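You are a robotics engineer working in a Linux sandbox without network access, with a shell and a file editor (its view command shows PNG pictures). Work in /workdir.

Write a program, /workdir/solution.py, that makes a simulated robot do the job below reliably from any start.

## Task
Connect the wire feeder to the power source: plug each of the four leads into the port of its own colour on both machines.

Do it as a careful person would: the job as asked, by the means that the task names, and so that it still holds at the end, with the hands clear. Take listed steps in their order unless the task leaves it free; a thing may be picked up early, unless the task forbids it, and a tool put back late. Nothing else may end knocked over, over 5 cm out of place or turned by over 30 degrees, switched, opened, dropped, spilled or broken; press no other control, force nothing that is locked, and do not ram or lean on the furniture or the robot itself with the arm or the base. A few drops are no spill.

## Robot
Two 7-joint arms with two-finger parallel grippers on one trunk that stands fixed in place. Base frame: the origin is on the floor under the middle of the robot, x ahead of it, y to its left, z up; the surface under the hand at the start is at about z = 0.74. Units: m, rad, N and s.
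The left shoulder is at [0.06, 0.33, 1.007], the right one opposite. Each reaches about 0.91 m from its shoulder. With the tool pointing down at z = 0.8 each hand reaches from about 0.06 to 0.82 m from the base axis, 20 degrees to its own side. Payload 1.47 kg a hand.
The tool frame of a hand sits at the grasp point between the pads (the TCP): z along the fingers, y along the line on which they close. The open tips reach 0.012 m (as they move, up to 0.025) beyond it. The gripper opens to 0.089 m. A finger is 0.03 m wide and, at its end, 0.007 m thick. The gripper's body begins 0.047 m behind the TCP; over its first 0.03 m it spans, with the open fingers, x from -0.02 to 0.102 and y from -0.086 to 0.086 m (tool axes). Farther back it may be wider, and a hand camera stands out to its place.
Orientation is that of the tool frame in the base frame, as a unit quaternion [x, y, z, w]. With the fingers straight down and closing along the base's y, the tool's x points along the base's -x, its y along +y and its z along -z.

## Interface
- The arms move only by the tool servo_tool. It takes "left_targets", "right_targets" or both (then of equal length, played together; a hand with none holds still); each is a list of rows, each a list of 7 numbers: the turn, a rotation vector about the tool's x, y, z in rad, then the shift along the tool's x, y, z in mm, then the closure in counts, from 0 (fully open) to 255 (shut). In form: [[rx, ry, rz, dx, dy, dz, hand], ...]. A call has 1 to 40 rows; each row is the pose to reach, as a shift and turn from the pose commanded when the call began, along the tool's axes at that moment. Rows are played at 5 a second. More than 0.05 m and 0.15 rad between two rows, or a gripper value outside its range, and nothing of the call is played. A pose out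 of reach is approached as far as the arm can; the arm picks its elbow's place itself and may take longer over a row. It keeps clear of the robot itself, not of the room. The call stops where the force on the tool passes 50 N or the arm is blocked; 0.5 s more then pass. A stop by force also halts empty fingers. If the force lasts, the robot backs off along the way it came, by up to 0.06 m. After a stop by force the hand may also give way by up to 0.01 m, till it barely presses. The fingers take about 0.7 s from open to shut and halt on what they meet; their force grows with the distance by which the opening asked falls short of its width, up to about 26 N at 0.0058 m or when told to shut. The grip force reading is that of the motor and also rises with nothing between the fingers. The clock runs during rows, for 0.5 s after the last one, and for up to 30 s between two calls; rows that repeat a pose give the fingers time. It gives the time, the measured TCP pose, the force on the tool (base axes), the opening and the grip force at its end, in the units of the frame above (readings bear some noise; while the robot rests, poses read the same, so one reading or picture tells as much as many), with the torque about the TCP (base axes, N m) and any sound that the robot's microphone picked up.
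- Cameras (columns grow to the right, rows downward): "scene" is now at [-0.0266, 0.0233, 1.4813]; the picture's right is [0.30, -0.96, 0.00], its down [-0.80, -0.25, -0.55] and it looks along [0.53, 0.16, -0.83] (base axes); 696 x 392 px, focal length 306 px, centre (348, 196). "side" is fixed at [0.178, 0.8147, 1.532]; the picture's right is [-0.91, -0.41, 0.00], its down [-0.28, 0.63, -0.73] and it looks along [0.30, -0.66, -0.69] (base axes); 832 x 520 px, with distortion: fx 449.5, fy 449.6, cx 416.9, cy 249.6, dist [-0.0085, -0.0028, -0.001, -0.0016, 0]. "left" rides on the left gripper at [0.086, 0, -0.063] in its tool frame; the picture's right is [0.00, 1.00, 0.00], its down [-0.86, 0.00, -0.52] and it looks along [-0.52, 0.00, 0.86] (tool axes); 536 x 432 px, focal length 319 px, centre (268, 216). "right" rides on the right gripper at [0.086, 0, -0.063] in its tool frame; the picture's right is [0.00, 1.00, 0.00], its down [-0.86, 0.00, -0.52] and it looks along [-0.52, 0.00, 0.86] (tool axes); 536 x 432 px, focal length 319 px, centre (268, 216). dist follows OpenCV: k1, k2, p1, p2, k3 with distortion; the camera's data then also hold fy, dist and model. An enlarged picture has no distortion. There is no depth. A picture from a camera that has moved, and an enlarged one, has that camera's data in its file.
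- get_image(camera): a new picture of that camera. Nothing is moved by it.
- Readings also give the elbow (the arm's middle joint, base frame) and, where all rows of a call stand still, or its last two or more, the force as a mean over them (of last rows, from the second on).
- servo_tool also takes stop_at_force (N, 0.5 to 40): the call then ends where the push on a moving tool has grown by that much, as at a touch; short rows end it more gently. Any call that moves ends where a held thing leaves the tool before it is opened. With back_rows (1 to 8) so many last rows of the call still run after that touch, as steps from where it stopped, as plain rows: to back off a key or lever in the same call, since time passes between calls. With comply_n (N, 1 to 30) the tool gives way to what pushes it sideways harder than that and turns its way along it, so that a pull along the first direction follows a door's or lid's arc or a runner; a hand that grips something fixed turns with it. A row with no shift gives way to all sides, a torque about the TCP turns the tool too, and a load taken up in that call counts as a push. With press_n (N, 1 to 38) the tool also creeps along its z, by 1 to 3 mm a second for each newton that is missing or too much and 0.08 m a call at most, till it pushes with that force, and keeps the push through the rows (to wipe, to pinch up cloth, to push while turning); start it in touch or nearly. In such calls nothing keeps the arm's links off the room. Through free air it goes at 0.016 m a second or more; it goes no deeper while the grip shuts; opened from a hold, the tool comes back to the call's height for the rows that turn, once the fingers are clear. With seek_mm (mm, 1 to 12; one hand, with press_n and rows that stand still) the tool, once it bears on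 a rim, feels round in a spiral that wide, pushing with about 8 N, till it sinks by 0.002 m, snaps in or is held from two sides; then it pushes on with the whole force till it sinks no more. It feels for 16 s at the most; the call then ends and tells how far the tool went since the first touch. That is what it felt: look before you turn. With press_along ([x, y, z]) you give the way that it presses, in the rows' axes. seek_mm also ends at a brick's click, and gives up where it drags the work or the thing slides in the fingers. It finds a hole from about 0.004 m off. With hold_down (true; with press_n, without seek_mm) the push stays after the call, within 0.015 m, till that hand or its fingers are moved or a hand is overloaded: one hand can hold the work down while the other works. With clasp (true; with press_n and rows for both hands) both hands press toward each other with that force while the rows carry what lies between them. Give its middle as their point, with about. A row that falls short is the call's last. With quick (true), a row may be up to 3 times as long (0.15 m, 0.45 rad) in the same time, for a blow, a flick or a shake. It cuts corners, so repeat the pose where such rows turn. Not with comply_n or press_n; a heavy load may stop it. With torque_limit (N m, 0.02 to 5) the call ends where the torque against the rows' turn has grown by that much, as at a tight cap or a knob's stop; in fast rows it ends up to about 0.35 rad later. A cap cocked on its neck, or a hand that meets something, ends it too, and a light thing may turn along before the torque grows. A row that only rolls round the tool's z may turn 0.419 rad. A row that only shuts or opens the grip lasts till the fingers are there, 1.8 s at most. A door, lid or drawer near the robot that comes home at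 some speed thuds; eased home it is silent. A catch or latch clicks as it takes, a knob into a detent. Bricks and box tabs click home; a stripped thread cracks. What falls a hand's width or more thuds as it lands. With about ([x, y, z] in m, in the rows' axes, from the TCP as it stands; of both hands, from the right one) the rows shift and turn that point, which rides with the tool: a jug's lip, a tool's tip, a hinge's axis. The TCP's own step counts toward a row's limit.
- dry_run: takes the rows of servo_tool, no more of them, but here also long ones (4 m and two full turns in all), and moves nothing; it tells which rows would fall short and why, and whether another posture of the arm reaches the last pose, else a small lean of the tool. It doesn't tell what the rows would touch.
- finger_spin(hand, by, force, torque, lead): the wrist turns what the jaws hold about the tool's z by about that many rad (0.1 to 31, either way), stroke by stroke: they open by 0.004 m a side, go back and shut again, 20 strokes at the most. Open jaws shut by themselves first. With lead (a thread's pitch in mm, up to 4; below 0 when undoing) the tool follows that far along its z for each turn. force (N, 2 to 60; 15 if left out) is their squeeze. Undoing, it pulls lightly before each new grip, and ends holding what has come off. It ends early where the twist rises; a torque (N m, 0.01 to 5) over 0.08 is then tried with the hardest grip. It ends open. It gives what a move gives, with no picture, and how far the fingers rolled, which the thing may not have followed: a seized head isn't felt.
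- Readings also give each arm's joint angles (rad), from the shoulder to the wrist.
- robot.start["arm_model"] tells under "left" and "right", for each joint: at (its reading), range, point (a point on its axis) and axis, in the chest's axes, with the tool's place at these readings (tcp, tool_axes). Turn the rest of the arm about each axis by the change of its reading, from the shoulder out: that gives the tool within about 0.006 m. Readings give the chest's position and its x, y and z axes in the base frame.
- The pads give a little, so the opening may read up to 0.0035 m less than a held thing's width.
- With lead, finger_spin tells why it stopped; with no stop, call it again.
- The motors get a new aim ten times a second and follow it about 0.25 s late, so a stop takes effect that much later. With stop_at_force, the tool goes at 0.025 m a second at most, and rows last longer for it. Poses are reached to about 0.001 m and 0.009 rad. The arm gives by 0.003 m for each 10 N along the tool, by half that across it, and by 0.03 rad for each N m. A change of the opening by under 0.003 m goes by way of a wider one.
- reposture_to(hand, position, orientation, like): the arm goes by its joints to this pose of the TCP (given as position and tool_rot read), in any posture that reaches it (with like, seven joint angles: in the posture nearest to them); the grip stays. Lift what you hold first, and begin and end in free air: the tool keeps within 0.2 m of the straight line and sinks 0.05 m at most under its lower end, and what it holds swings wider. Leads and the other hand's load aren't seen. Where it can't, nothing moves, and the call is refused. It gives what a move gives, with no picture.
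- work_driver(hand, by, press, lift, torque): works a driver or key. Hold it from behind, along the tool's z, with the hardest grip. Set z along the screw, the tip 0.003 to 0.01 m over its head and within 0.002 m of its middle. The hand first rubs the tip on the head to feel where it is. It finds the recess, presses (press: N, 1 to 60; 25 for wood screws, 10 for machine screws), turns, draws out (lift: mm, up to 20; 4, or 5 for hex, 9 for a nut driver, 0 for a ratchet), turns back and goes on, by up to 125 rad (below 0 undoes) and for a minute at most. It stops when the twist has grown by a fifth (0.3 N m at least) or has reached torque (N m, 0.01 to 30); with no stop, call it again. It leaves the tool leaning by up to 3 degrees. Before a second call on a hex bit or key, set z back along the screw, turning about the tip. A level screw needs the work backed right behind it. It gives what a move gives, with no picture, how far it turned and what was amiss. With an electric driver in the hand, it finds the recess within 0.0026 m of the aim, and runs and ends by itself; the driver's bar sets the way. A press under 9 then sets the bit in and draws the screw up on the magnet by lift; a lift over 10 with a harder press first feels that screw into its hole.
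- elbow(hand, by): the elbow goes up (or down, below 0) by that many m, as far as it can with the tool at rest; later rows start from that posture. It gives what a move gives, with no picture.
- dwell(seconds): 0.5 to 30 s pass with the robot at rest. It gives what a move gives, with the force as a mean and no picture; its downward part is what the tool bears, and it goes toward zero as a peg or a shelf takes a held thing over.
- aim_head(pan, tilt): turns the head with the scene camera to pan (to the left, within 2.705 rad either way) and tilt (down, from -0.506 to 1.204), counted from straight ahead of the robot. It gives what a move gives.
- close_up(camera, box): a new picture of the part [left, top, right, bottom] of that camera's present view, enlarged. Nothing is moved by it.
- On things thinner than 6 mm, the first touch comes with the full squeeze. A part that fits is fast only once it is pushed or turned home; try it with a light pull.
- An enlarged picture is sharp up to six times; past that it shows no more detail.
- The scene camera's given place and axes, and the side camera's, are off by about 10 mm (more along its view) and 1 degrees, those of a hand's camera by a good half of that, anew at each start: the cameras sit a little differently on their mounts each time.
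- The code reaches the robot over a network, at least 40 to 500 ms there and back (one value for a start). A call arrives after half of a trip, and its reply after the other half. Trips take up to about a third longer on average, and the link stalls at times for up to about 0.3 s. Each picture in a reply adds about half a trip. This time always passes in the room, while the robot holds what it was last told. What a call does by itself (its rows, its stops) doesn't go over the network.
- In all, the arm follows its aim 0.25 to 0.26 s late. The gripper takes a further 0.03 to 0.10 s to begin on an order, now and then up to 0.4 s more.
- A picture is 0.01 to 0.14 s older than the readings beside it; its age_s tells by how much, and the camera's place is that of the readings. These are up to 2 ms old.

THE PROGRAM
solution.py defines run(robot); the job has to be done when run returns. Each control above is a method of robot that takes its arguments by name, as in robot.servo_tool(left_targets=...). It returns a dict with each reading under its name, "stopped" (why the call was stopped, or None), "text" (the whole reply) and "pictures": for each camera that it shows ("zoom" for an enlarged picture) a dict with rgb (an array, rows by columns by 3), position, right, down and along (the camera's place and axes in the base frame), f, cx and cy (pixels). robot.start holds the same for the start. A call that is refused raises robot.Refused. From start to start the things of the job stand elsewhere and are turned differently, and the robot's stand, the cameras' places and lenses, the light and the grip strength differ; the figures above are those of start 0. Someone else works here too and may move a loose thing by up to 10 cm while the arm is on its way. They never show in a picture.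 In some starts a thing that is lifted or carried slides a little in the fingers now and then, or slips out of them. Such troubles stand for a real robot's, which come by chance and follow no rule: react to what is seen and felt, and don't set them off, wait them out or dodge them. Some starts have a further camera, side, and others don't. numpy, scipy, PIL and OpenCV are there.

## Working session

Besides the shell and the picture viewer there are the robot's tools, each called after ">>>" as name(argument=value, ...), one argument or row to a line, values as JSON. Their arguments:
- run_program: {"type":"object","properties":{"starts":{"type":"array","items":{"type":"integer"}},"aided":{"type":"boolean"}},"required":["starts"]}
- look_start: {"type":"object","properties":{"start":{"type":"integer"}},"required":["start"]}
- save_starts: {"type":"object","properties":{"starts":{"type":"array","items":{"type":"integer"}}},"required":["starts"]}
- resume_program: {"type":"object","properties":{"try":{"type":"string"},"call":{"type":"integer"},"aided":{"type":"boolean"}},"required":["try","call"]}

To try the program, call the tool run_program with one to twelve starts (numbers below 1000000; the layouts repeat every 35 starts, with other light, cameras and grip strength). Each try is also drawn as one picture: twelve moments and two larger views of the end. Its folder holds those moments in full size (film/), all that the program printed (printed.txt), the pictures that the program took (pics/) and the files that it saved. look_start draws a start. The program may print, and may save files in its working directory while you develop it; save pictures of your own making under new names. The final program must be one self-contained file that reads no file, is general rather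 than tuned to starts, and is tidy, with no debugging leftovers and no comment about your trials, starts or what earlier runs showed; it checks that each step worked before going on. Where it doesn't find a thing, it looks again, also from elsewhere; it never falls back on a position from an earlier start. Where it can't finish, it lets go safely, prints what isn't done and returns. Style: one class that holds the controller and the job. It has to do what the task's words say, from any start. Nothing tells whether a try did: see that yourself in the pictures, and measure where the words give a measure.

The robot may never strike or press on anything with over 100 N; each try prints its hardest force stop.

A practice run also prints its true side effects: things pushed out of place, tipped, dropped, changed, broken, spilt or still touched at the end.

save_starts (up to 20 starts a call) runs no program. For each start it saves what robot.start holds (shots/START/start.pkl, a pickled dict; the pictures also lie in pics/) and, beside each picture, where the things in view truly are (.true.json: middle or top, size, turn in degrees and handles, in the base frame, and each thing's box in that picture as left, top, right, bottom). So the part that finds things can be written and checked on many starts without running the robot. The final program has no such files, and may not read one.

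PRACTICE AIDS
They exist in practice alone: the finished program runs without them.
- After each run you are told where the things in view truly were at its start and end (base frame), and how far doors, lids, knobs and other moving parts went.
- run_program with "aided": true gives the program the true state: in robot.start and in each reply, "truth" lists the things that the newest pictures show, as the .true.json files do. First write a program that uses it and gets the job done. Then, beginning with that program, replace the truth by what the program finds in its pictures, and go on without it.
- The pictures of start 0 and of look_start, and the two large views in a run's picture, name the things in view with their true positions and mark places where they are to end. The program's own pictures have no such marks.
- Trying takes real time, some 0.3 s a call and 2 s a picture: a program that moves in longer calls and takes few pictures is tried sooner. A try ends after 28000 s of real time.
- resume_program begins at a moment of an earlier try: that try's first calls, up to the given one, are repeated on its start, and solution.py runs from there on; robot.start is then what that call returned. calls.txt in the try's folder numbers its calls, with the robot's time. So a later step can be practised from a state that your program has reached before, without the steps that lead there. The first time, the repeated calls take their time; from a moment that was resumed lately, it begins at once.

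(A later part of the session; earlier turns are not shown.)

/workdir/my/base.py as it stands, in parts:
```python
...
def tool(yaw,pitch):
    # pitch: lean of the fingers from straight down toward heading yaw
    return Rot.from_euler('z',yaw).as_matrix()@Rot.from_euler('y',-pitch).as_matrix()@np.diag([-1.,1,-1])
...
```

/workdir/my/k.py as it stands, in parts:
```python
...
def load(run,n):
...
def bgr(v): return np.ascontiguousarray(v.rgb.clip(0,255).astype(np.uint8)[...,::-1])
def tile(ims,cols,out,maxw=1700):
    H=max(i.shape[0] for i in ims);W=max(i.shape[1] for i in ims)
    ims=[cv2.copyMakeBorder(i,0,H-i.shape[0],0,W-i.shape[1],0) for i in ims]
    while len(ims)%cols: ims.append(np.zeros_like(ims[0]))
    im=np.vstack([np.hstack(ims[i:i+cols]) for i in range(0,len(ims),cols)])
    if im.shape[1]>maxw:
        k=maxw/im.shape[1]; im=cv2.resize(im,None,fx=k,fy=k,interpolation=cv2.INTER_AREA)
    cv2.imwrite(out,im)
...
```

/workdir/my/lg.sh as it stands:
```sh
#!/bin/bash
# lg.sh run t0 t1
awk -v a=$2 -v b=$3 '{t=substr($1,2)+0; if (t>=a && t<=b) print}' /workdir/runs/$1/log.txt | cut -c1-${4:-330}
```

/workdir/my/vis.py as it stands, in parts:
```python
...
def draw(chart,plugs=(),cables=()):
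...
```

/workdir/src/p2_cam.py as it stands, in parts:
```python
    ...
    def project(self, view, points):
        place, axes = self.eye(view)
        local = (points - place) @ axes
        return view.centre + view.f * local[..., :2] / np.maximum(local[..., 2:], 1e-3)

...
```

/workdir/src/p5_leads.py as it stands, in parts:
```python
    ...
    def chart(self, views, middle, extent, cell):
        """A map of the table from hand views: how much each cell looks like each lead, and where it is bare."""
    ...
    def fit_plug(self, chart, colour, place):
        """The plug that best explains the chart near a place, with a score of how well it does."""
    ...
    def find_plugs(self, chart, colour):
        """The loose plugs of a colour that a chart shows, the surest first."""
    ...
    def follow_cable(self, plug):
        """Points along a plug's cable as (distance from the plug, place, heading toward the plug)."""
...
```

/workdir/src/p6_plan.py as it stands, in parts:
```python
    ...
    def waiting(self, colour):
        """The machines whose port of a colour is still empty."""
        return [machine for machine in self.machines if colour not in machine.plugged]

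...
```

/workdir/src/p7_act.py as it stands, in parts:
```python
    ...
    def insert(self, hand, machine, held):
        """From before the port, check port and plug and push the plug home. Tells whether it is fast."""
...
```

```bash
cd /workdir; python3 my/ev.py 012 | cut -c1-260
```

```text
012_start10
   [77.1] k1 LAY left red [0.449,0.316] 87 to [0.404,0.316] 86 spot [0.446,0.272] r 0.004 lean 0.0 clutter 0 => not in
   [172.8] k8 LAY right red [0.411,-0.280] -96 to [0.381,-0.295] -86 spot [0.411,-0.280] r 0.007 lean 0.0 clutter 13 => not in
   [381.7] k23 deliver right yellow hold(k26 [1.5, 0.6] 0.5699999928474426) => not in
   [457.1] k28 deliver right yellow push 20 depth 0.0128 False push 24 depth 0.0162 True(k31) => IN
   ports 8 gap -0.5 0.3 clear 0.5199999809265137 col 0.67 [(-0.2, 0.550000011920929, 0.7, '52'), (-0.2, 0.5899999737739563, 0.67, '53')]
012_start11
   [56.5] k1 LAY left red [0.542,0.311] 91 to [0.512,0.221] 72 spot [0.542,0.127] r 0.004 lean 0.0 clutter 0 => not in
   [199.6] k13 deliver left black push 20 depth 0.0084 False push 24 depth 0.0099 False(k16) => IN
   [260.3] k18 LAY right black [0.409,-0.166] -82 to [0.379,-0.151] -86 spot [0.403,-0.121] r 0.004 lean 0.0 clutter 0 => not in
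   ports 8 gap -0.4 0.2 clear 0.5 col 0.78 []
012_start12
   [58.3] k1 LAY right red [0.629,-0.311] -81 to [0.584,-0.311] -57 spot [0.629,-0.311] r 0.007 lean -0.3 clutter 0 => not in
   [88.1] k3 LAY left red [0.536,0.273] 99 to [0.536,0.213] 72 spot [0.536,0.273] r 0.007 lean 0.0 clutter 0 => not in
   [162.3] k9 LAY left red [0.512,0.251] 85 to [0.542,0.191] 72 spot [0.482,0.110] r 0.004 lean 0.0 clutter 0 => not in
   ports 8 gap -0.6 0.2 clear 0.5099999904632568 col 0.78 []
012_start14
   [79.5] k2 LAY right red [0.595,-0.264] -79 to [0.535,-0.279] -43 spot [0.595,-0.264] r 0.007 lean -0.3 clutter 0 => not in
   [174.3] k8 LAY left red [0.472,0.303] 98 to [0.442,0.288] 86 spot [0.478,0.259] r 0.004 lean 0.0 clutter 0 => not in
   [213.1] k10 LAY left red [0.441,0.286] 86 to [0.426,0.256] 86 spot [0.437,0.241] r 0.004 lean 0.0 clutter 0 => not in
   [251.0] k12 LAY left red [0.428,0.258] 84 to [0.503,0.243] 72 spot [0.423,0.213] r 0.004 lean 0.0 clutter 0 => not in
   [290.1] k14 LAY left red [0.501,0.238] 55 to [0.486,0.118] 29 spot [0.501,0.238] r 0.007 lean 0.3 clutter 0 => not in
   [327.3] k16 LAY left red [0.407,0.197] 57 to [0.422,0.152] 43 spot [0.379,0.149] r 0.004 lean 0.0 clutter 0 => not in
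   [362.4] k18 LAY left red [0.417,0.155] 44 to [0.492,0.185] 43 spot [0.379,0.116] r 0.004 lean 0.0 clutter 7 => not in
   reposture refused left [1.539, -0.483, -0.962, 2.241, 1.862, -0.881, -1.747](k35) GUESS [689.6] k39 LAY left black [0.348,0.254] 124 to [0.363,0.164] -100 spot [0.371,0.215] r 0.004 lean 0.0 clutter 0 => not in
   FORCE[723.6] GUESS [760.9] k44 LAY left black [0.186,0.236] 141 to [0.321,0.266] 100 spot [0.220,0.207] r 0.004 lean 0.0 clutter 0 SNAG(k46) => not in
   GUESS [834.1] k50 LAY left black [0.186,0.242] 142 to [0.321,0.272] 100 spot [0.222,0.214] r 0.004 lean 0.0 clutter 0 SNAG(k52) => not in
   [881.4] k53 LAY left black [0.299,0.526] -1 to [0.329,0.451] -14 spot [0.254,0.53] r 0.004 lean 0.0 clutter 0 lead not at the spot(k54) => not in
   dry [905.2] k55 LAY left black [0.299,0.526] -1 to [0.329,0.451] -14 spot [0.254,0.530] r 0.004 lean 0.0 clutter 0 lead not at the spot(k56) => not in
   dry [933.7] k57 LAY left black [0.310,0.526] 0 to [0.370,0.496] 0 spot [0.256,0.530] r 0.004 lean 0.0 clutter 0 lead not at the spot(k58) => not in
   dry [961.4] k59 LAY left black [0.310,0.526] 0 to [0.325,0.451] -14 spot [0.266,0.531] r 0.004 lean 0.0 clutter 3 lead not at the spot(k60) => not in
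   [1093.3] k69 LAY left black [0.310,0.526] 0 to [0.295,0.466] -14 spot [0.266,0.531] r 0.004 lean 0.0 clutter 6 lead not at the spot(k70) => not in
   dry [1118.6] k71 LAY left black [0.310,0.526] 0 to [0.295,0.466] -14 spot [0.266,0.530] r 0.004 lean 0.0 clutter 3 lead not at the spot(k72) => not in
   dry [1146.0] k73 LAY left black [0.298,0.526] -2 to [0.388,0.496] 0 spot [0.298,0.526] r 0.009 lean 0.0 clutter 0 lead not at the spot(k74) => not in
   dry [1175.0] k75 LAY left black [0.299,0.526] -1 to [0.389,0.496] 0 spot [0.215,0.530] r 0.004 lean 0.0 clutter 0 lead not at the spot(k76) => not in
   [1191.6] k77 LAY left black [0.299,0.526] 0 to [0.344,0.451] -14 spot [0.254,0.529] r 0.004 lean 0.0 clutter 0 lead not at the spot(k78) => not in
   dry [1216.0] k79 LAY left black [0.299,0.526] -1 to [0.329,0.496] 0 spot [0.255,0.530] r 0.004 lean 0.0 clutter 0 lead not at the spot(k80) => not in
   dry [1243.5] k81 LAY left black [0.310,0.526] 0 to [0.325,0.496] 0 spot [0.310,0.526] r 0.009 lean 0.0 clutter 0 lead not at the spot(k82) => not in
   dry [1271.3] k83 LAY left black [0.310,0.526] 0 to [0.325,0.496] 0 spot [0.310,0.526] r 0.009 lean 0.0 clutter 0 lead not at the spot(k84) => not in
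   [1287.7] k85 LAY left black [0.310,0.526] 0 to [0.370,0.496] 0 spot [0.266,0.531] r 0.004 lean 0.0 clutter 0 lead not at the spot(k86) => not in
   dry [1311.2] k87 LAY left black [0.310,0.526] 0 to [0.370,0.496] 0 spot [0.266,0.531] r 0.004 lean 0.0 clutter 0 lead not at the spot(k88) => not in
   dry [1339.3] k89 LAY left black [0.299,0.526] -1 to [0.299,0.466] -14 spot [0.244,0.529] r 0.004 lean 0.0 clutter 0 lead not at the spot(k90) => not in
   dry [1367.7] k91 LAY left black [0.298,0.526] -1 to [0.358,0.466] -14 spot [0.244,0.530] r 0.004 lean 0.0 clutter 0 lead not at the spot(k92) => not in
   [1384.0] k93 LAY left black [0.310,0.526] 0 to [0.295,0.466] -14 spot [0.310,0.526] r 0.009 lean 0.0 clutter 0 lead not at the spot(k94) => not in
   dry [1407.7] k95 LAY left black [0.310,0.526] 0 to [0.295,0.466] -14 spot [0.266,0.531] r 0.004 lean 0.0 clutter 2 lead not at the spot(k96) => not in
   dry [1437.0] k97 LAY left black [0.298,0.526] 0 to [0.343,0.451] -14 spot [0.215,0.529] r 0.004 lean 0.0 clutter 0 lead not at the spot(k98) => not in
   dry [1464.7] k99 LAY left black [0.298,0.526] 0 to [0.343,0.451] -14 spot [0.215,0.530] r 0.004 lean 0.0 clutter 0 lead not at the spot(k100) => not in
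   [1482.3] k101 LAY left black [0.298,0.526] 0 to [0.343,0.451] -14 spot [0.215,0.530] r 0.004 lean 0.0 clutter 0 lead not at the spot(k102) => not in
   dry [1506.6] k103 LAY left black [0.299,0.526] -1 to [0.329,0.496] 0 spot [0.245,0.53] r 0.004 lean 0.0 clutter 0 lead not at the spot(k104) => not in
   dry [1535.6] k105 LAY left black [0.310,0.526] 0 to [0.325,0.496] 0 spot [0.310,0.526] r 0.009 lean 0.0 clutter 0 lead not at the spot(k106) => not in
   dry [1561.7] k107 LAY left black [0.299,0.526] -1 to [0.329,0.496] 0 spot [0.244,0.529] r 0.004 lean 0.0 clutter 0 lead not at the spot(k108) => not in
   [1578.1] k109 LAY left black [0.299,0.526] 0 to [0.299,0.466] -14 spot [0.255,0.531] r 0.004 lean 0.0 clutter 0 lead not at the spot(k110) => not in
   dry [1602.8] k111 LAY left black [0.298,0.526] -1 to [0.298,0.466] -14 spot [0.298,0.526] r 0.009 lean 0.0 clutter 0 lead not at the spot(k112) => not in
   [1633.6] k114 deliver left black not seen from hover(k115) => not in
   ports 8 gap -0.6 1.5 clear 0.18000000715255737 col 0.0 [(1.3, 0.18000000715255737, 0.0, '123')]
012_start18
   [61.4] k1 LAY right red [0.513,-0.279] -82 to [0.483,-0.294] -29 spot [0.513,-0.279] r 0.007 lean 0.0 clutter 0 => not in
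   [93.3] k3 LAY left red [0.444,0.262] 84 to [0.429,0.232] 57 spot [0.439,0.217] r 0.004 lean 0.0 clutter 0 => not in
   [174.9] k9 LAY right red [0.462,-0.275] -74 to [0.357,-0.260] -86 spot [0.462,-0.275] r 0.007 lean 0.0 clutter 0 => not in
   [462.6] k31 LAY left yellow [0.364,0.345] 73 to [0.379,0.390] 72 spot [0.364,0.345] r 0.007 lean 0.0 clutter 0 => not in
   ports 8 gap -0.5 0.3 clear 0.5099999904632568 col 0.89 []
012_start9
   [66.9] k1 LAY left red [0.562,0.466] 80 to [0.487,0.466] 43 spot [0.562,0.466] r 0.007 lean -0.3 clutter 0 => not in
   [107.1] k4 LAY right red [0.471,-0.107] -88 to [0.411,-0.092] -86 spot [0.459,0.007] r 0.004 lean 0.3 clutter 0 => not in
   [142.7] k6 LAY right blue [0.436,-0.284] -88 to [0.436,-0.329] -72 spot [0.436,-0.284] r 0.007 lean 0.0 clutter 0 => not in
   [221.9] k12 LAY left blue [0.474,0.409] 87 to [0.459,0.349] 72 spot [0.474,0.409] r 0.007 lean 0.0 clutter 0 => not in
   ports 8 gap -0.7 0.0 clear 0.5 col 0.83 []
```

View /workdir/runs/012_start14/film.png

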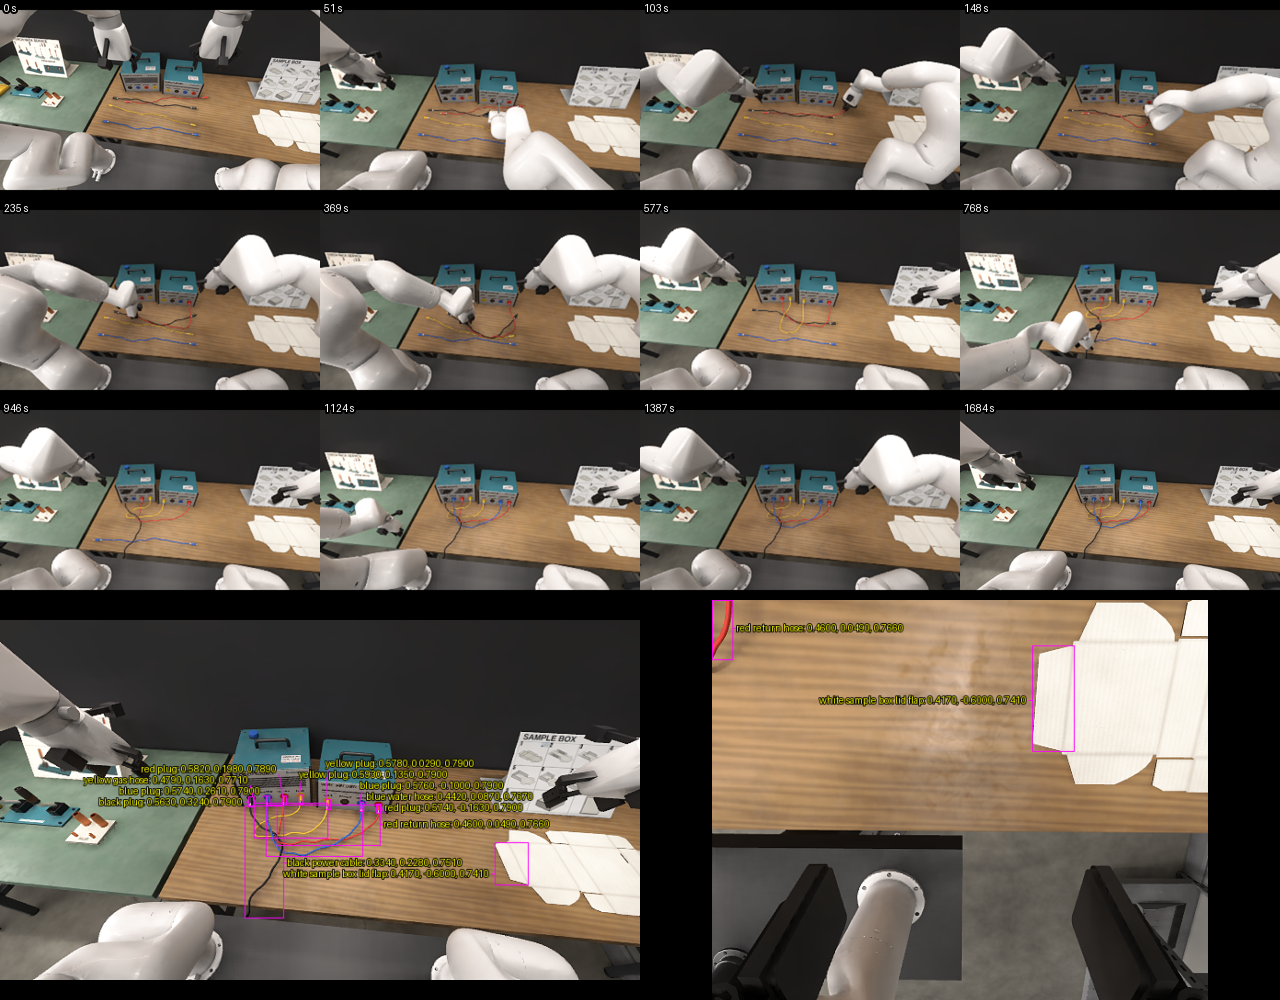

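```bash
cd /workdir && python3 my/k.py 012_start14 4 31 36 39 41 40 45 46 && my/lg.sh 012_start14 570 835 300 | sed 's/ q \[[^]]*\]//' | grep -v -e outline -e kept | cut -c1-170
```

```text
[572.8]    . r [0.4052, -0.1974, 1.0977] err 0.6 0.003 F [0.1, 0.2, -0.1] w 0.0884
[572.8] errands black(0.430,-0.189,-83,0.77) black(0.191,-0.352,-108,0.66) blue(0.283,-0.177,-90,0.88) blue(0.290,0.423,89,0.83)
[572.8] plans 3 clutter 0
[579.7]    . r [0.3304, -0.4602, 1.1401] err 0.5 0.003 F [0.1, -0.6, 0.0] w 0.0884
[579.7] deliver left black lean 0.96
[585.2]    . l [0.4269, -0.1457, 0.8124] err 2.4 0.006 F [0.3, 1.3, -0.5] w 0.0266
[585.2] hover black [0.4296, -0.1905, 0.7488] -1.4499 [0.83, 0.96, 0.01, 1.0, 0.0, 0.42, 0.0] clutter 0 moved 0.0015 0.0021
[589.0]    . l [0.4283, -0.1723, 0.7828] err 1.0 0.007 F [-0.2, -0.5, -0.7] w 0.0266
[591.9]    . l [0.4294, -0.1707, 0.7678] err 2.5 0.007 F [-0.8, -0.4, 1.4] w 0.0266
[593.8]    . l [0.4266, -0.1727, 0.7668] err 1.4 0.009 F [0.6, -0.2, 0.9] w 0.0266
[595.4]    . l [0.4273, -0.1725, 0.7669] err 1.1 0.007 F [-0.4, -0.3, 0.2] w 0.0266
[597.3]    . l [0.4274, -0.1725, 0.7669] err 1.2 0.009 F [0.2, 0.7, 0.0] w 0.0174
[597.3] INHAND nose 2.0 lean 0.90 
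[622.7]    . l [0.4989, 0.3162, 0.8347] err 2.8 0.004 F [0.5, -1.9, 0.3] w 0.0174
[622.7] INHAND nose 1.1 lean 0.84 
[622.7] port seen off [0.0, 0.0, 0.0]
[627.6]    . l [0.5308, 0.3197, 0.8097] err 2.3 0.009 F [-0.1, -1.4, -0.2] w 0.0174
[629.5]    . l [0.5281, 0.3199, 0.8079] err 1.4 0.009 F [0.1, -1.0, 0.0] w 0.0174
[631.1]    . l [0.5293, 0.3209, 0.8087] err 1.6 0.009 F [-0.9, -0.6, 0.1] w 0.0174
[633.6]    . l [0.5339, 0.3212, 0.8081] err 14.6 0.008 F [-0.9, -2.6, -0.3] w 0.0174 stopped in row 8 (left hand): the force on the tool changed by as much as was asked; 
[633.6] touch depth 0.0012 False
[637.0]    . l [0.5476, 0.3219, 0.8094] err 13.8 0.033 F [0.7, -1.0, -1.5] w 0.0174 the left tool went since the first touch: [0.0136, 0.0009, 0.0013] heard: snap stopped
[637.0] push 20 depth 0.014 True
[638.8]    . l [0.5475, 0.3219, 0.8093] err 6.9 0.003 F [0.6, -0.1, -0.4] w 0.0174 stopped in row 4 (left hand): the force on the tool changed by as much as was asked; th
[638.8] pull came 0.0001 True
[640.5]    . l [0.5477, 0.321, 0.8093] err 0.9 0.003 F [0.4, 0.2, -0.3] w 0.0276
[642.5]    . l [0.5229, 0.3167, 0.8554] err 1.7 0.002 F [-0.2, 0.0, 0.3] w 0.0276
[642.5] ===  black IN
[644.7]    . l [0.5224, 0.3182, 1.0503] err 0.6 0.007 F [0.6, -0.5, 0.3] w 0.0276
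[644.7] reposture refused left [1.539, -0.483, -0.962, 2.241, 1.862, -0.881, -1.747]
[647.2]    . l [0.4022, 0.3645, 1.0955] err 4.5 0.007 F [0.1, -0.2, 0.6] w 0.0882
[655.2]    . l [0.4052, 0.3628, 1.0981] err 0.2 0.004 F [0.0, 0.4, 0.5] w 0.0882
[658.9]    . r [0.4051, -0.1972, 1.0978] err 0.5 0.004 F [-0.8, -0.2, 0.6] w 0.0884
[663.7]    . l [0.3454, 0.2728, 1.0684] err 0.2 0.003 F [0.0, -0.2, 0.1] w 0.0882
[667.0]    . r [0.3455, -0.1076, 1.0679] err 0.5 0.004 F [-0.7, 0.6, -0.6] w 0.0884
[674.1]    . l [0.4955, 0.4823, 1.1184] err 0.5 0.005 F [0.3, 0.8, -0.6] w 0.0882
[678.7]    . r [0.4949, -0.3165, 1.1181] err 0.9 0.005 F [0.0, 0.2, 0.1] w 0.0884
[685.4]    . l [0.3152, 0.5028, 1.148] err 0.3 0.003 F [0.7, -0.6, 0.4] w 0.0882
[689.6]    . r [0.315, -0.3377, 1.1483] err 0.5 0.004 F [-0.7, -0.2, 0.3] w 0.0884
[689.6] errands black(0.348,0.254,124,0.00) blue(0.283,-0.177,-90,0.89) blue(0.290,0.425,90,0.89)
[689.6] plans 0 clutter 0
[689.6] rests 4 grasps 12
[689.6] lay out left black [0.3483, 0.2543] 124 to [0.3633, 0.1643] -100 spot [0.3717, 0.2159] r 0.0045 lean 0.0 clutter 0
[696.2]    . l [0.3739, 0.2145, 0.8127] err 3.5 0.001 F [0.1, 0.2, 0.0] w 0.017
[696.2] centre 0.0 0.8550999760627747 clutter 35
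[699.3]    . l [0.3717, 0.2159, 0.781] err 0.5 0.002 F [-0.5, 0.6, 0.8] w 0.017
[702.4]    . l [0.3711, 0.2152, 0.7656] err 0.9 0.001 F [0.0, 0.7, -0.1] w 0.017
[703.8]    . l [0.3717, 0.2163, 0.7657] err 0.7 0.003 F [0.0, -0.4, 0.1] w 0.017
[705.6]    . l [0.3721, 0.2163, 0.7659] err 0.7 0.003 F [2.4, 0.8, -0.2] w 0.0064
[713.6]    . l [0.3744, 0.2071, 0.8066] err 1.9 0.005 F [2.3, -2.5, -0.5] w 0.0064
[714.7]    . l [0.3742, 0.2073, 0.8065] err 1.6 0.005 F [2.1, -1.8, -0.8] w 0.0064
[717.9]    . l [0.3755, 0.2069, 0.7683] err 2.9 0.007 F [1.3, -3.1, 0.8] w 0.0064
[719.7]    . l [0.3735, 0.2074, 0.7672] err 0.8 0.003 F [-0.3, -0.7, -0.7] w 0.0223
[721.4]    . l [0.3735, 0.2087, 0.808] err 1.4 0.003 F [-1.3, -0.9, -0.7] w 0.0223
[721.4] ===  black not in
[723.6]    . l [0.378, 0.2111, 0.9643] err 85.6 0.019 F [-0.3, -1.3, -0.6] w 0.0212 stops so far: 1, the hardest at 54 N stopped in row 6 (left hand): the force on the to
[728.5]    . l [0.4055, 0.3626, 1.0984] err 0.2 0.002 F [0.0, -0.3, 0.0] w 0.0881 stops so far: 1, the hardest at 54 N
[733.4]    . r [0.4056, -0.1977, 1.0981] err 0.5 0.002 F [0.3, -0.2, 0.0] w 0.0882 stops so far: 1, the hardest at 54 N
[738.0]    . l [0.3454, 0.2725, 1.0687] err 0.5 0.004 F [0.5, -0.6, 0.1] w 0.0881 stops so far: 1, the hardest at 54 N
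[741.4]    . r [0.3453, -0.1072, 1.0683] err 0.1 0.001 F [-0.3, -0.2, -0.3] w 0.0882 stops so far: 1, the hardest at 54 N
[747.2]    . l [0.4953, 0.4824, 1.1177] err 0.6 0.002 F [-0.1, -0.2, -0.3] w 0.0885 stops so far: 1, the hardest at 54 N
[750.8]    . r [0.4953, -0.3172, 1.1183] err 0.1 0.001 F [-0.3, -0.5, 0.1] w 0.0884 stops so far: 1, the hardest at 54 N
[757.5]    . l [0.3157, 0.5028, 1.1481] err 0.4 0.002 F [0.0, -0.9, 0.0] w 0.0885 stops so far: 1, the hardest at 54 N
[760.9]    . r [0.3152, -0.3377, 1.1484] err 0.5 0.003 F [-0.6, -0.2, -0.7] w 0.0884 stops so far: 1, the hardest at 54 N
[760.9] errands black(0.186,0.236,141,0.00) blue(0.284,-0.178,-90,0.89) blue(0.255,0.423,97,0.87)
[760.9] plans 0 clutter 339
[760.9] rests 4 grasps 10
[760.9] lay out left black [0.186, 0.2362] 141 to [0.321, 0.2662] 100 spot [0.2209, 0.2078] r 0.0045 lean 0.0 clutter 0
[767.7]    . l [0.2217, 0.209, 0.8088] err 2.2 0.001 F [1.5, 0.0, -0.8] w 0.0173 stops so far: 1, the hardest at 54 N
[767.7] centre 0.007 0.8920999765396118 clutter 0
[770.2]    . l [0.2261, 0.213, 0.809] err 2.1 0.001 F [0.1, -0.9, -0.5] w 0.0173 stops so far: 1, the hardest at 54 N
[770.2] centre 0.0 0.8995000123977661 clutter 0
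[774.9]    . l [0.2233, 0.2121, 0.7804] err 1.7 0.002 F [-0.7, -0.5, -0.4] w 0.0173 stops so far: 1, the hardest at 54 N
[777.9]    . l [0.2244, 0.2123, 0.7654] err 0.3 0.001 F [-0.3, -0.8, 0.8] w 0.0173 stops so far: 1, the hardest at 54 N
[779.8]    . l [0.2242, 0.2128, 0.7654] err 0.6 0.004 F [-1.4, -0.2, -0.6] w 0.0061 stops so far: 1, the hardest at 54 N
[787.0]    . l [0.3235, 0.2211, 0.8041] err 5.8 0.016 F [-4.8, 0.2, -0.7] w 0.0061 stops so far: 1, the hardest at 54 N stopped in row 13 (left hand): the force on the to
[787.0] SNAG
[789.9]    . l [0.2225, 0.2136, 0.7753] err 2.5 0.022 F [0.9, 0.1, -0.6] w 0.0061 stops so far: 1, the hardest at 54 N
[791.1]    . l [0.2226, 0.2136, 0.7753] err 2.4 0.022 F [0.1, -0.1, -0.6] w 0.0061 stops so far: 1, the hardest at 54 N
[792.8]    . l [0.2241, 0.2147, 0.7664] err 2.4 0.024 F [1.2, 0.3, -0.2] w 0.0061 stops so far: 1, the hardest at 54 N
[794.6]    . l [0.2239, 0.2147, 0.7655] err 2.7 0.024 F [-0.1, -0.9, -0.5] w 0.0221 stops so far: 1, the hardest at 54 N
[796.3]    . l [0.2246, 0.2141, 0.8059] err 1.9 0.023 F [-0.4, -0.1, 1.1] w 0.0221 stops so far: 1, the hardest at 54 N
[796.3] ===  black not in
[798.8]    . l [0.2286, 0.2109, 1.0494] err 4.2 0.023 F [0.9, 0.2, -0.7] w 0.0221 stops so far: 1, the hardest at 54 N
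[803.2]    . l [0.4049, 0.3626, 1.0982] err 0.5 0.003 F [-0.5, 0.1, -0.5] w 0.0888 stops so far: 1, the hardest at 54 N
[808.1]    . r [0.4056, -0.1975, 1.0983] err 0.3 0.002 F [-1.0, 0.8, 0.9] w 0.0884 stops so far: 1, the hardest at 54 N
[813.0]    . l [0.345, 0.2729, 1.0683] err 0.4 0.003 F [-0.6, 0.0, 0.1] w 0.0888 stops so far: 1, the hardest at 54 N
[816.1]    . r [0.3454, -0.1074, 1.0684] err 0.2 0.004 F [0.1, -0.8, -0.5] w 0.0884 stops so far: 1, the hardest at 54 N
[821.9]    . l [0.4952, 0.4826, 1.1178] err 0.5 0.002 F [0.3, -0.6, -0.1] w 0.0888 stops so far: 1, the hardest at 54 N
[825.6]    . r [0.4957, -0.3174, 1.1183] err 0.4 0.002 F [0.0, -0.4, 0.3] w 0.0884 stops so far: 1, the hardest at 54 N
[830.8]    . l [0.3151, 0.503, 1.1485] err 0.5 0.002 F [-0.3, 0.5, -0.6] w 0.0888 stops so far: 1, the hardest at 54 N
[834.1]    . r [0.3155, -0.337, 1.1481] err 0.4 0.004 F [1.0, 0.3, -0.3] w 0.0884 stops so far: 1, the hardest at 54 N
[834.1] errands black(0.187,0.242,142,0.00) blue(0.284,-0.177,-91,0.89) blue(0.254,0.425,98,0.90)
[834.1] plans 0 clutter 358
[834.1] rests 4 grasps 10
[834.1] lay out left black [0.1868, 0.2425] 142 to [0.3218, 0.2725] 100 spot [0.2221, 0.2146] r 0.0045 lean 0.0 clutter 0
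```

View /workdir/my/out.png

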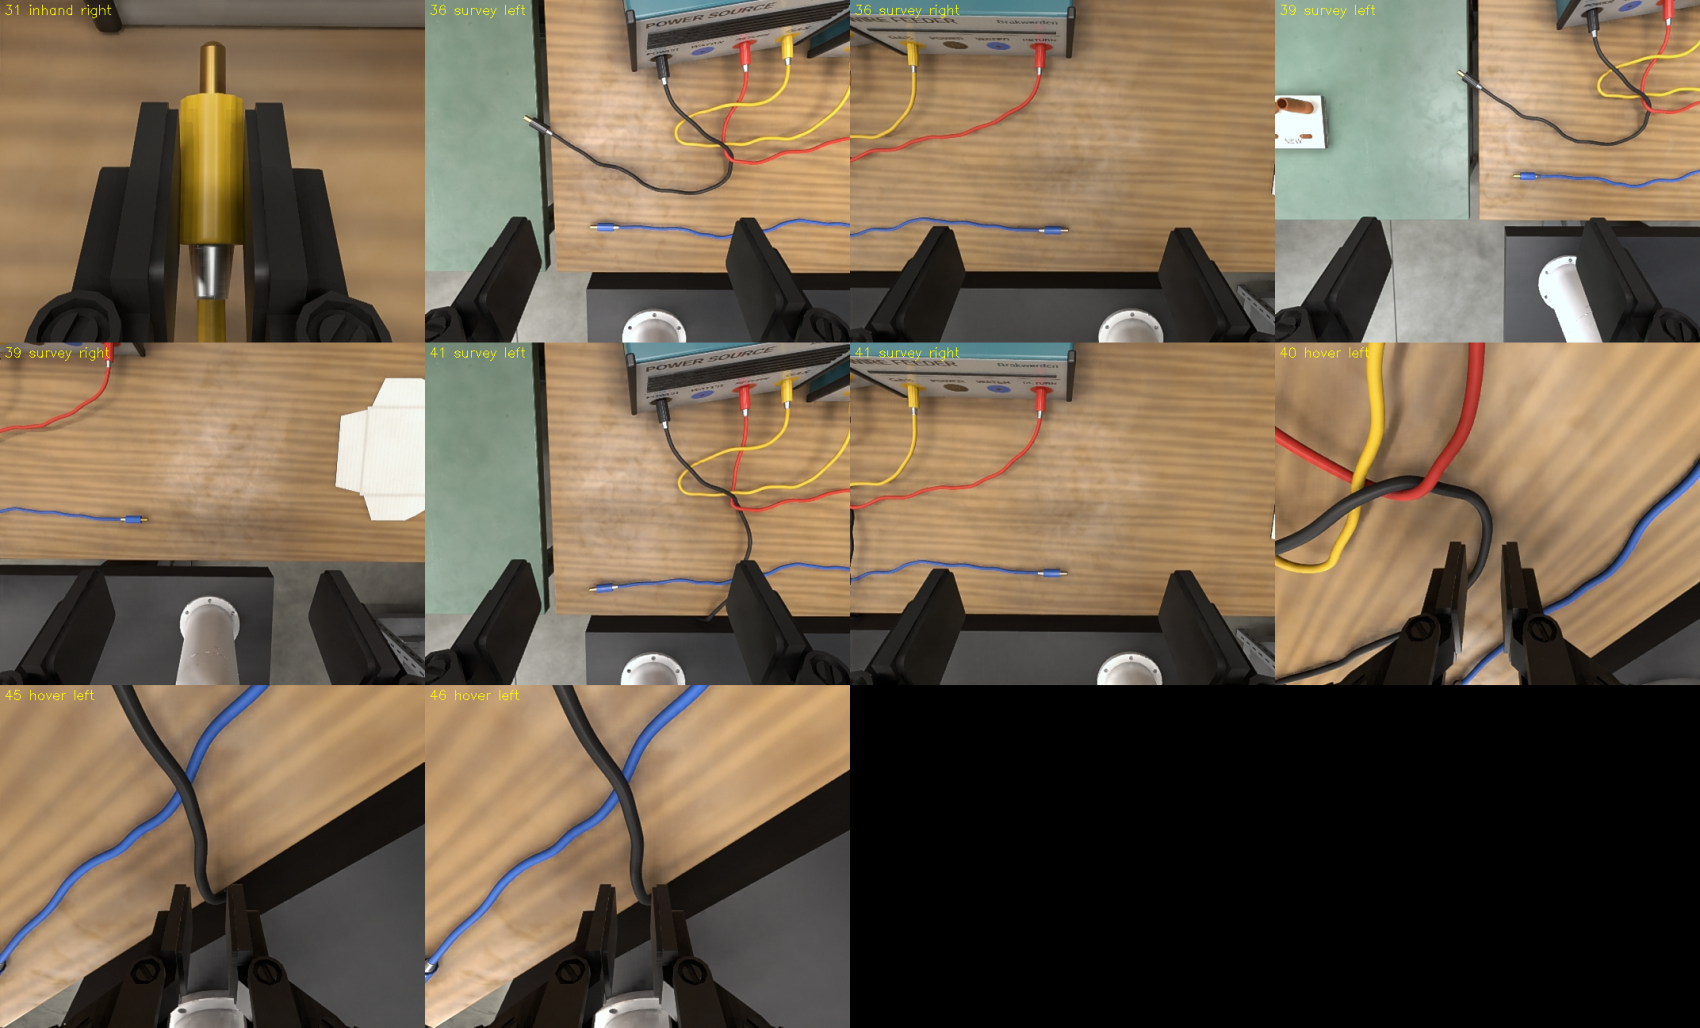

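```bash
cd /workdir && cat > my/ch.py <<'E'
"""ch.py run n... : views + chart with plugs"""
import sys; sys.path.insert(0,'/workdir/my')
from k import *; import vis
run=sys.argv[1]; rows=[]
for n in sys.argv[2:]:
    P,d=load(run,n)
    if d['name']=='survey': ch=P.chart(d['views'],P.middle-(0.15,0,0),np.array([0.4,0.72]),0.00125)
    else:
        v=d['views'][0]; ch=P.chart(d['views'],v.tool[0],np.array([0.15,0.15]),0.0006)
    pl=[p for c in S.COLOURS if P.waiting(c) for p in P.find_plugs(ch,c)]
    for p in pl: print(n,p.colour,p.place[:2].round(3),round(np.degrees(p.yaw)),round(p.score,2),p.parts)
    im=vis.draw(ch,pl,[P.follow_cable(p) for p in pl]); H,W=im.shape[:2]
    o=np.array([(W-1-(p[1]-ch.origin[1])/ch.cell,H-1-(p[0]-ch.origin[0])/ch.cell) for p in P.table_outline]).astype(np.int32)
    cv2.polylines(im,[o],True,(255,0,255),1)
    top=np.hstack([bgr(v) for v in d['views']])
    rows+=[top,im]
tile(rows,2,'/workdir/my/out.png',2000)
E
ls runs/012_start14 | grep survey | head -14 | tr '\n' ' '; python3 my/ch.py 012_start14 32 53
```

```text
k001_survey.pkl k002_survey.pkl k004_survey.pkl k008_survey.pkl k010_survey.pkl k012_survey.pkl k014_survey.pkl k016_survey.pkl k018_survey.pkl k020_survey.pkl k024_survey.pkl k028_survey.pkl k032_survey.pkl k036_survey.pkl 32 blue [ 0.283 -0.177] -90 0.88 [0.87 0.89 0.   1.   0.   0.41 0.  ]
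32 blue [0.29  0.423] 89 0.83 [0.8  0.85 0.   0.84 0.   0.   0.  ]
32 black [ 0.43  -0.189] -83 0.77 [0.74 0.79 0.   1.   0.   0.01 0.  ]
32 black [ 0.191 -0.352] -108 0.66 [0.66 0.88 0.54 1.   0.   0.   0.  ]
53 blue [ 0.284 -0.177] -91 0.89 [0.88 0.9  0.   1.   0.   0.11 0.  ]
53 blue [0.255 0.424] 98 0.85 [0.82 0.89 0.   0.94 0.   0.13 0.  ]
53 black [0.299 0.526] -1 0.57 [0.81 0.78 0.74 1.   1.   0.   0.  ]
```

View /workdir/my/out.png

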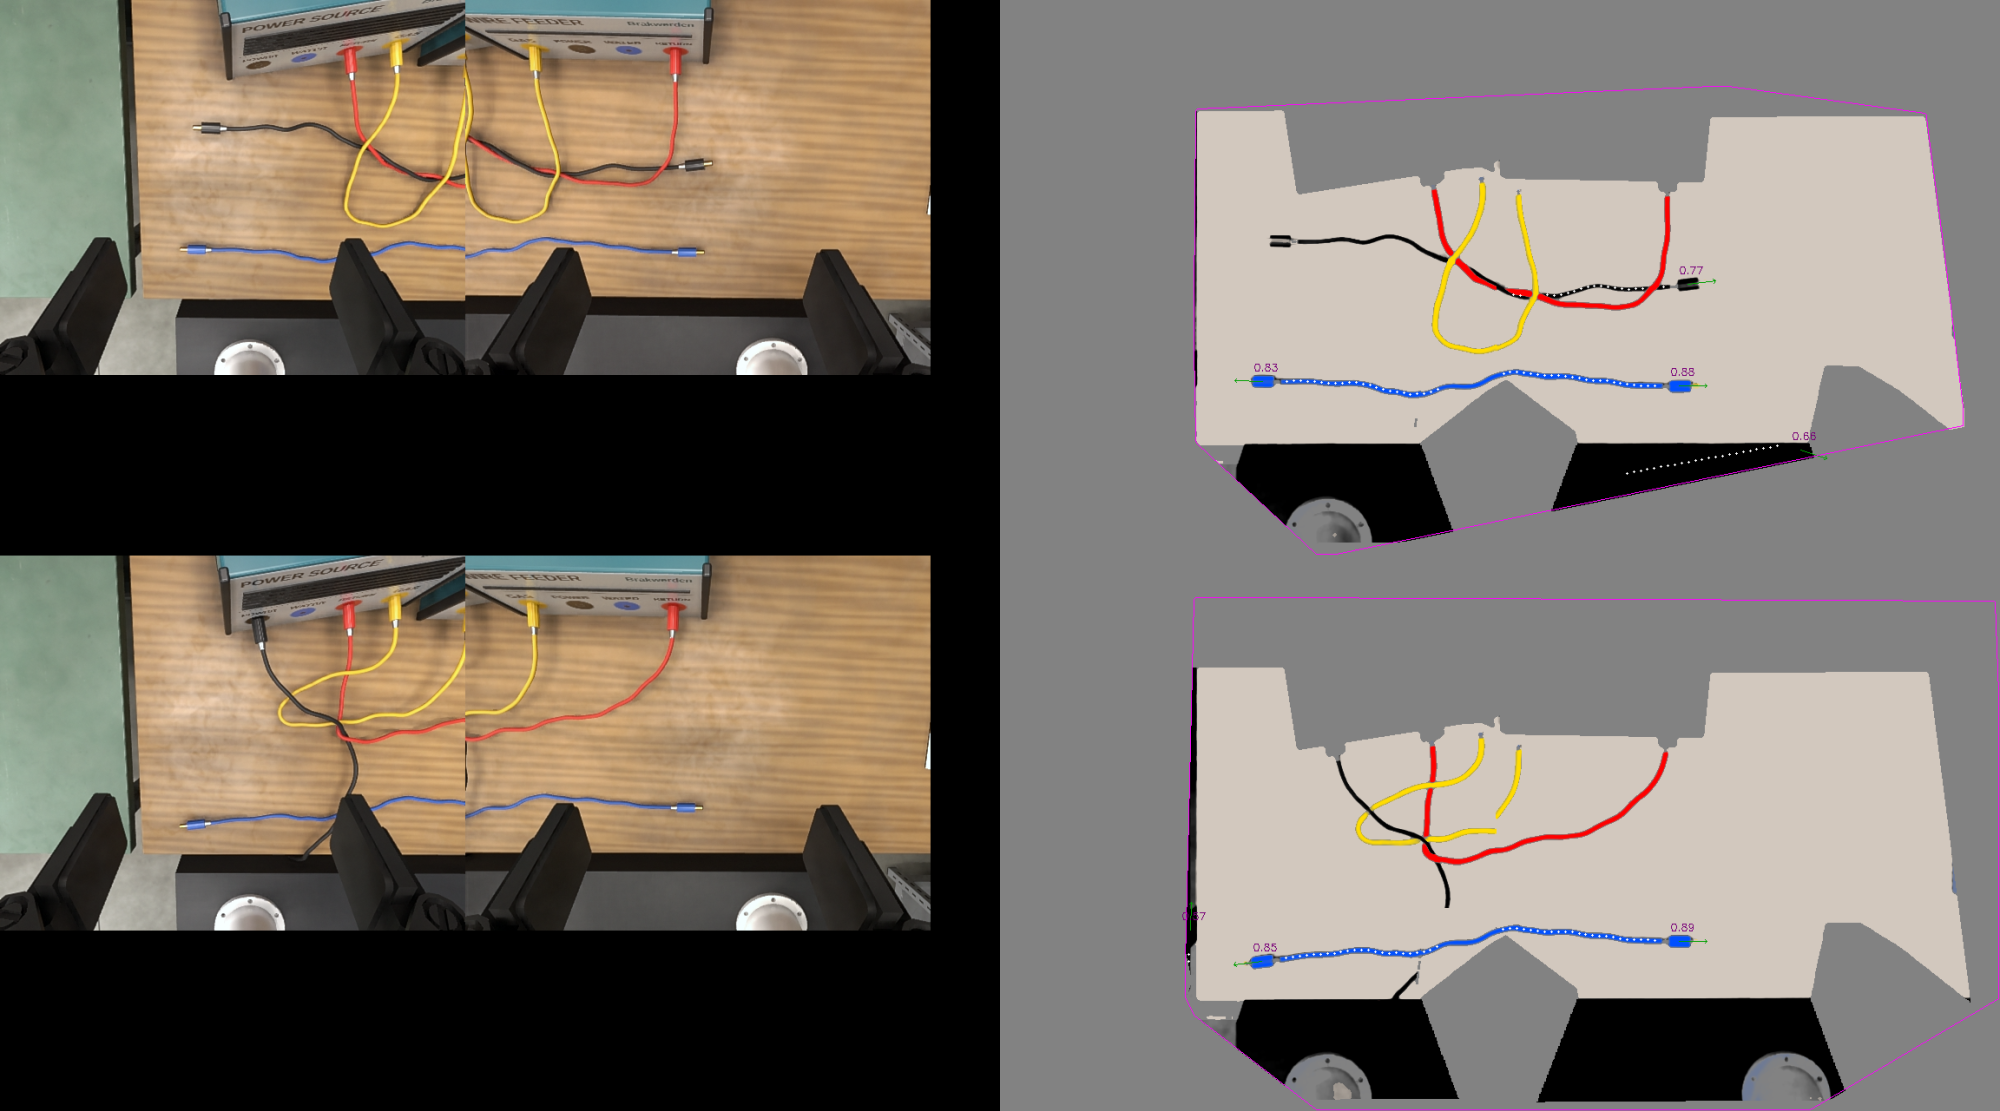

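```bash
cd /workdir && cat > my/a.py <<'E'
import sys; sys.path.insert(0,'/workdir/my')
from k import *
from scipy import ndimage
ims=[]
for run,n,pl in (('012_start14',32,(0.483,0.41)),('012_start14',1,(0.489,0.43)),('012_start14',28,(0.483,0.41)),('012_start14',36,(0.47,0.54))):
    P,d=load(run,n)
    ch=P.chart(d['views'],P.middle-(0.15,0,0),np.array([0.4,0.72]),0.00125)
    layer=ch.like['black']
    blob=(cv2.GaussianBlur(layer,(0,0),0.65*0.009/ch.cell)-0.6*ndimage.uniform_filter(layer,int(0.05/ch.cell)))
    i,j=((np.array(pl)-ch.origin)/ch.cell).astype(int)
    print(blob[i-20:i+20,j-20:j+20].max()); p=P.fit_plug(ch,'black',np.array(pl)); print(p.place,p.score,p.parts)
    v=d['views'][0]; c,r=P.project(v,np.array([*pl,0.75])).astype(int)
    ims.append(cv2.resize(bgr(v)[r-25:r+25,c-35:c+35],None,fx=7,fy=7,interpolation=0))
    print(v.rgb[r-9:r+9,c].astype(int).tolist())
    ims.append(cv2.cvtColor(cv2.resize((255*layer[i-25:i+25,j-35:j+35][::-1,::-1]).astype(np.uint8),None,fx=7,fy=7,interpolation=0),cv2.COLOR_GRAY2BGR))
tile(ims,4,'my/out.png')
E
python3 my/a.py
```

```text
0.43562058
[0.49180627 0.39818407 0.74875035] 0.6630139083608015 [0.62 0.7  0.   0.85 0.   0.   0.  ]
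[[93, 86, 80], [183, 178, 171], [146, 140, 130], [147, 141, 131], [116, 111, 103], [95, 90, 85], [117, 113, 110], [67, 61, 56], [47, 36, 27], [94, 76, 60], [216, 192, 169], [205, 178, 148], [194, 165, 133], [190, 162, 131], [185, 158, 128], [184, 157, 128], [188, 161, 131], [192, 163, 133]]
0.4320219
[0.48821433 0.42885048 0.74875035] 0.7231674049297214 [0.64 0.81 0.   0.82 0.   0.06 0.  ]
[[186, 160, 135], [184, 159, 135], [186, 164, 144], [127, 109, 94], [50, 38, 29], [50, 44, 40], [57, 53, 51], [67, 62, 59], [151, 146, 145], [180, 175, 173], [160, 155, 154], [151, 148, 147], [80, 76, 74], [88, 85, 84], [75, 71, 70], [45, 39, 33], [88, 74, 63], [199, 182, 166]]
0.4367954
[0.4918189  0.39820462 0.74875035] 0.661036029640267 [0.62 0.7  0.   0.85 0.   0.   0.  ]
[[92, 87, 81], [181, 177, 171], [143, 138, 130], [146, 142, 133], [117, 112, 104], [94, 90, 86], [118, 114, 111], [69, 62, 57], [46, 35, 26], [93, 75, 58], [217, 192, 169], [205, 176, 148], [193, 163, 134], [191, 162, 133], [185, 157, 128], [184, 155, 128], [188, 159, 131], [191, 163, 134]]
0.1964406
[0.47959924 0.51953731 0.74875035] -0.20718732514284327 [0.07 0.   0.   0.   0.   0.   0.  ]
[[50, 47, 43], [41, 36, 33], [89, 85, 83], [182, 180, 179], [176, 173, 171], [151, 148, 144], [171, 169, 167], [105, 102, 99], [97, 93, 92], [101, 99, 98], [59, 60, 57], [64, 70, 62], [126, 139, 128], [144, 160, 146], [130, 147, 131], [134, 151, 135], [138, 155, 139], [140, 158, 141]]
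```

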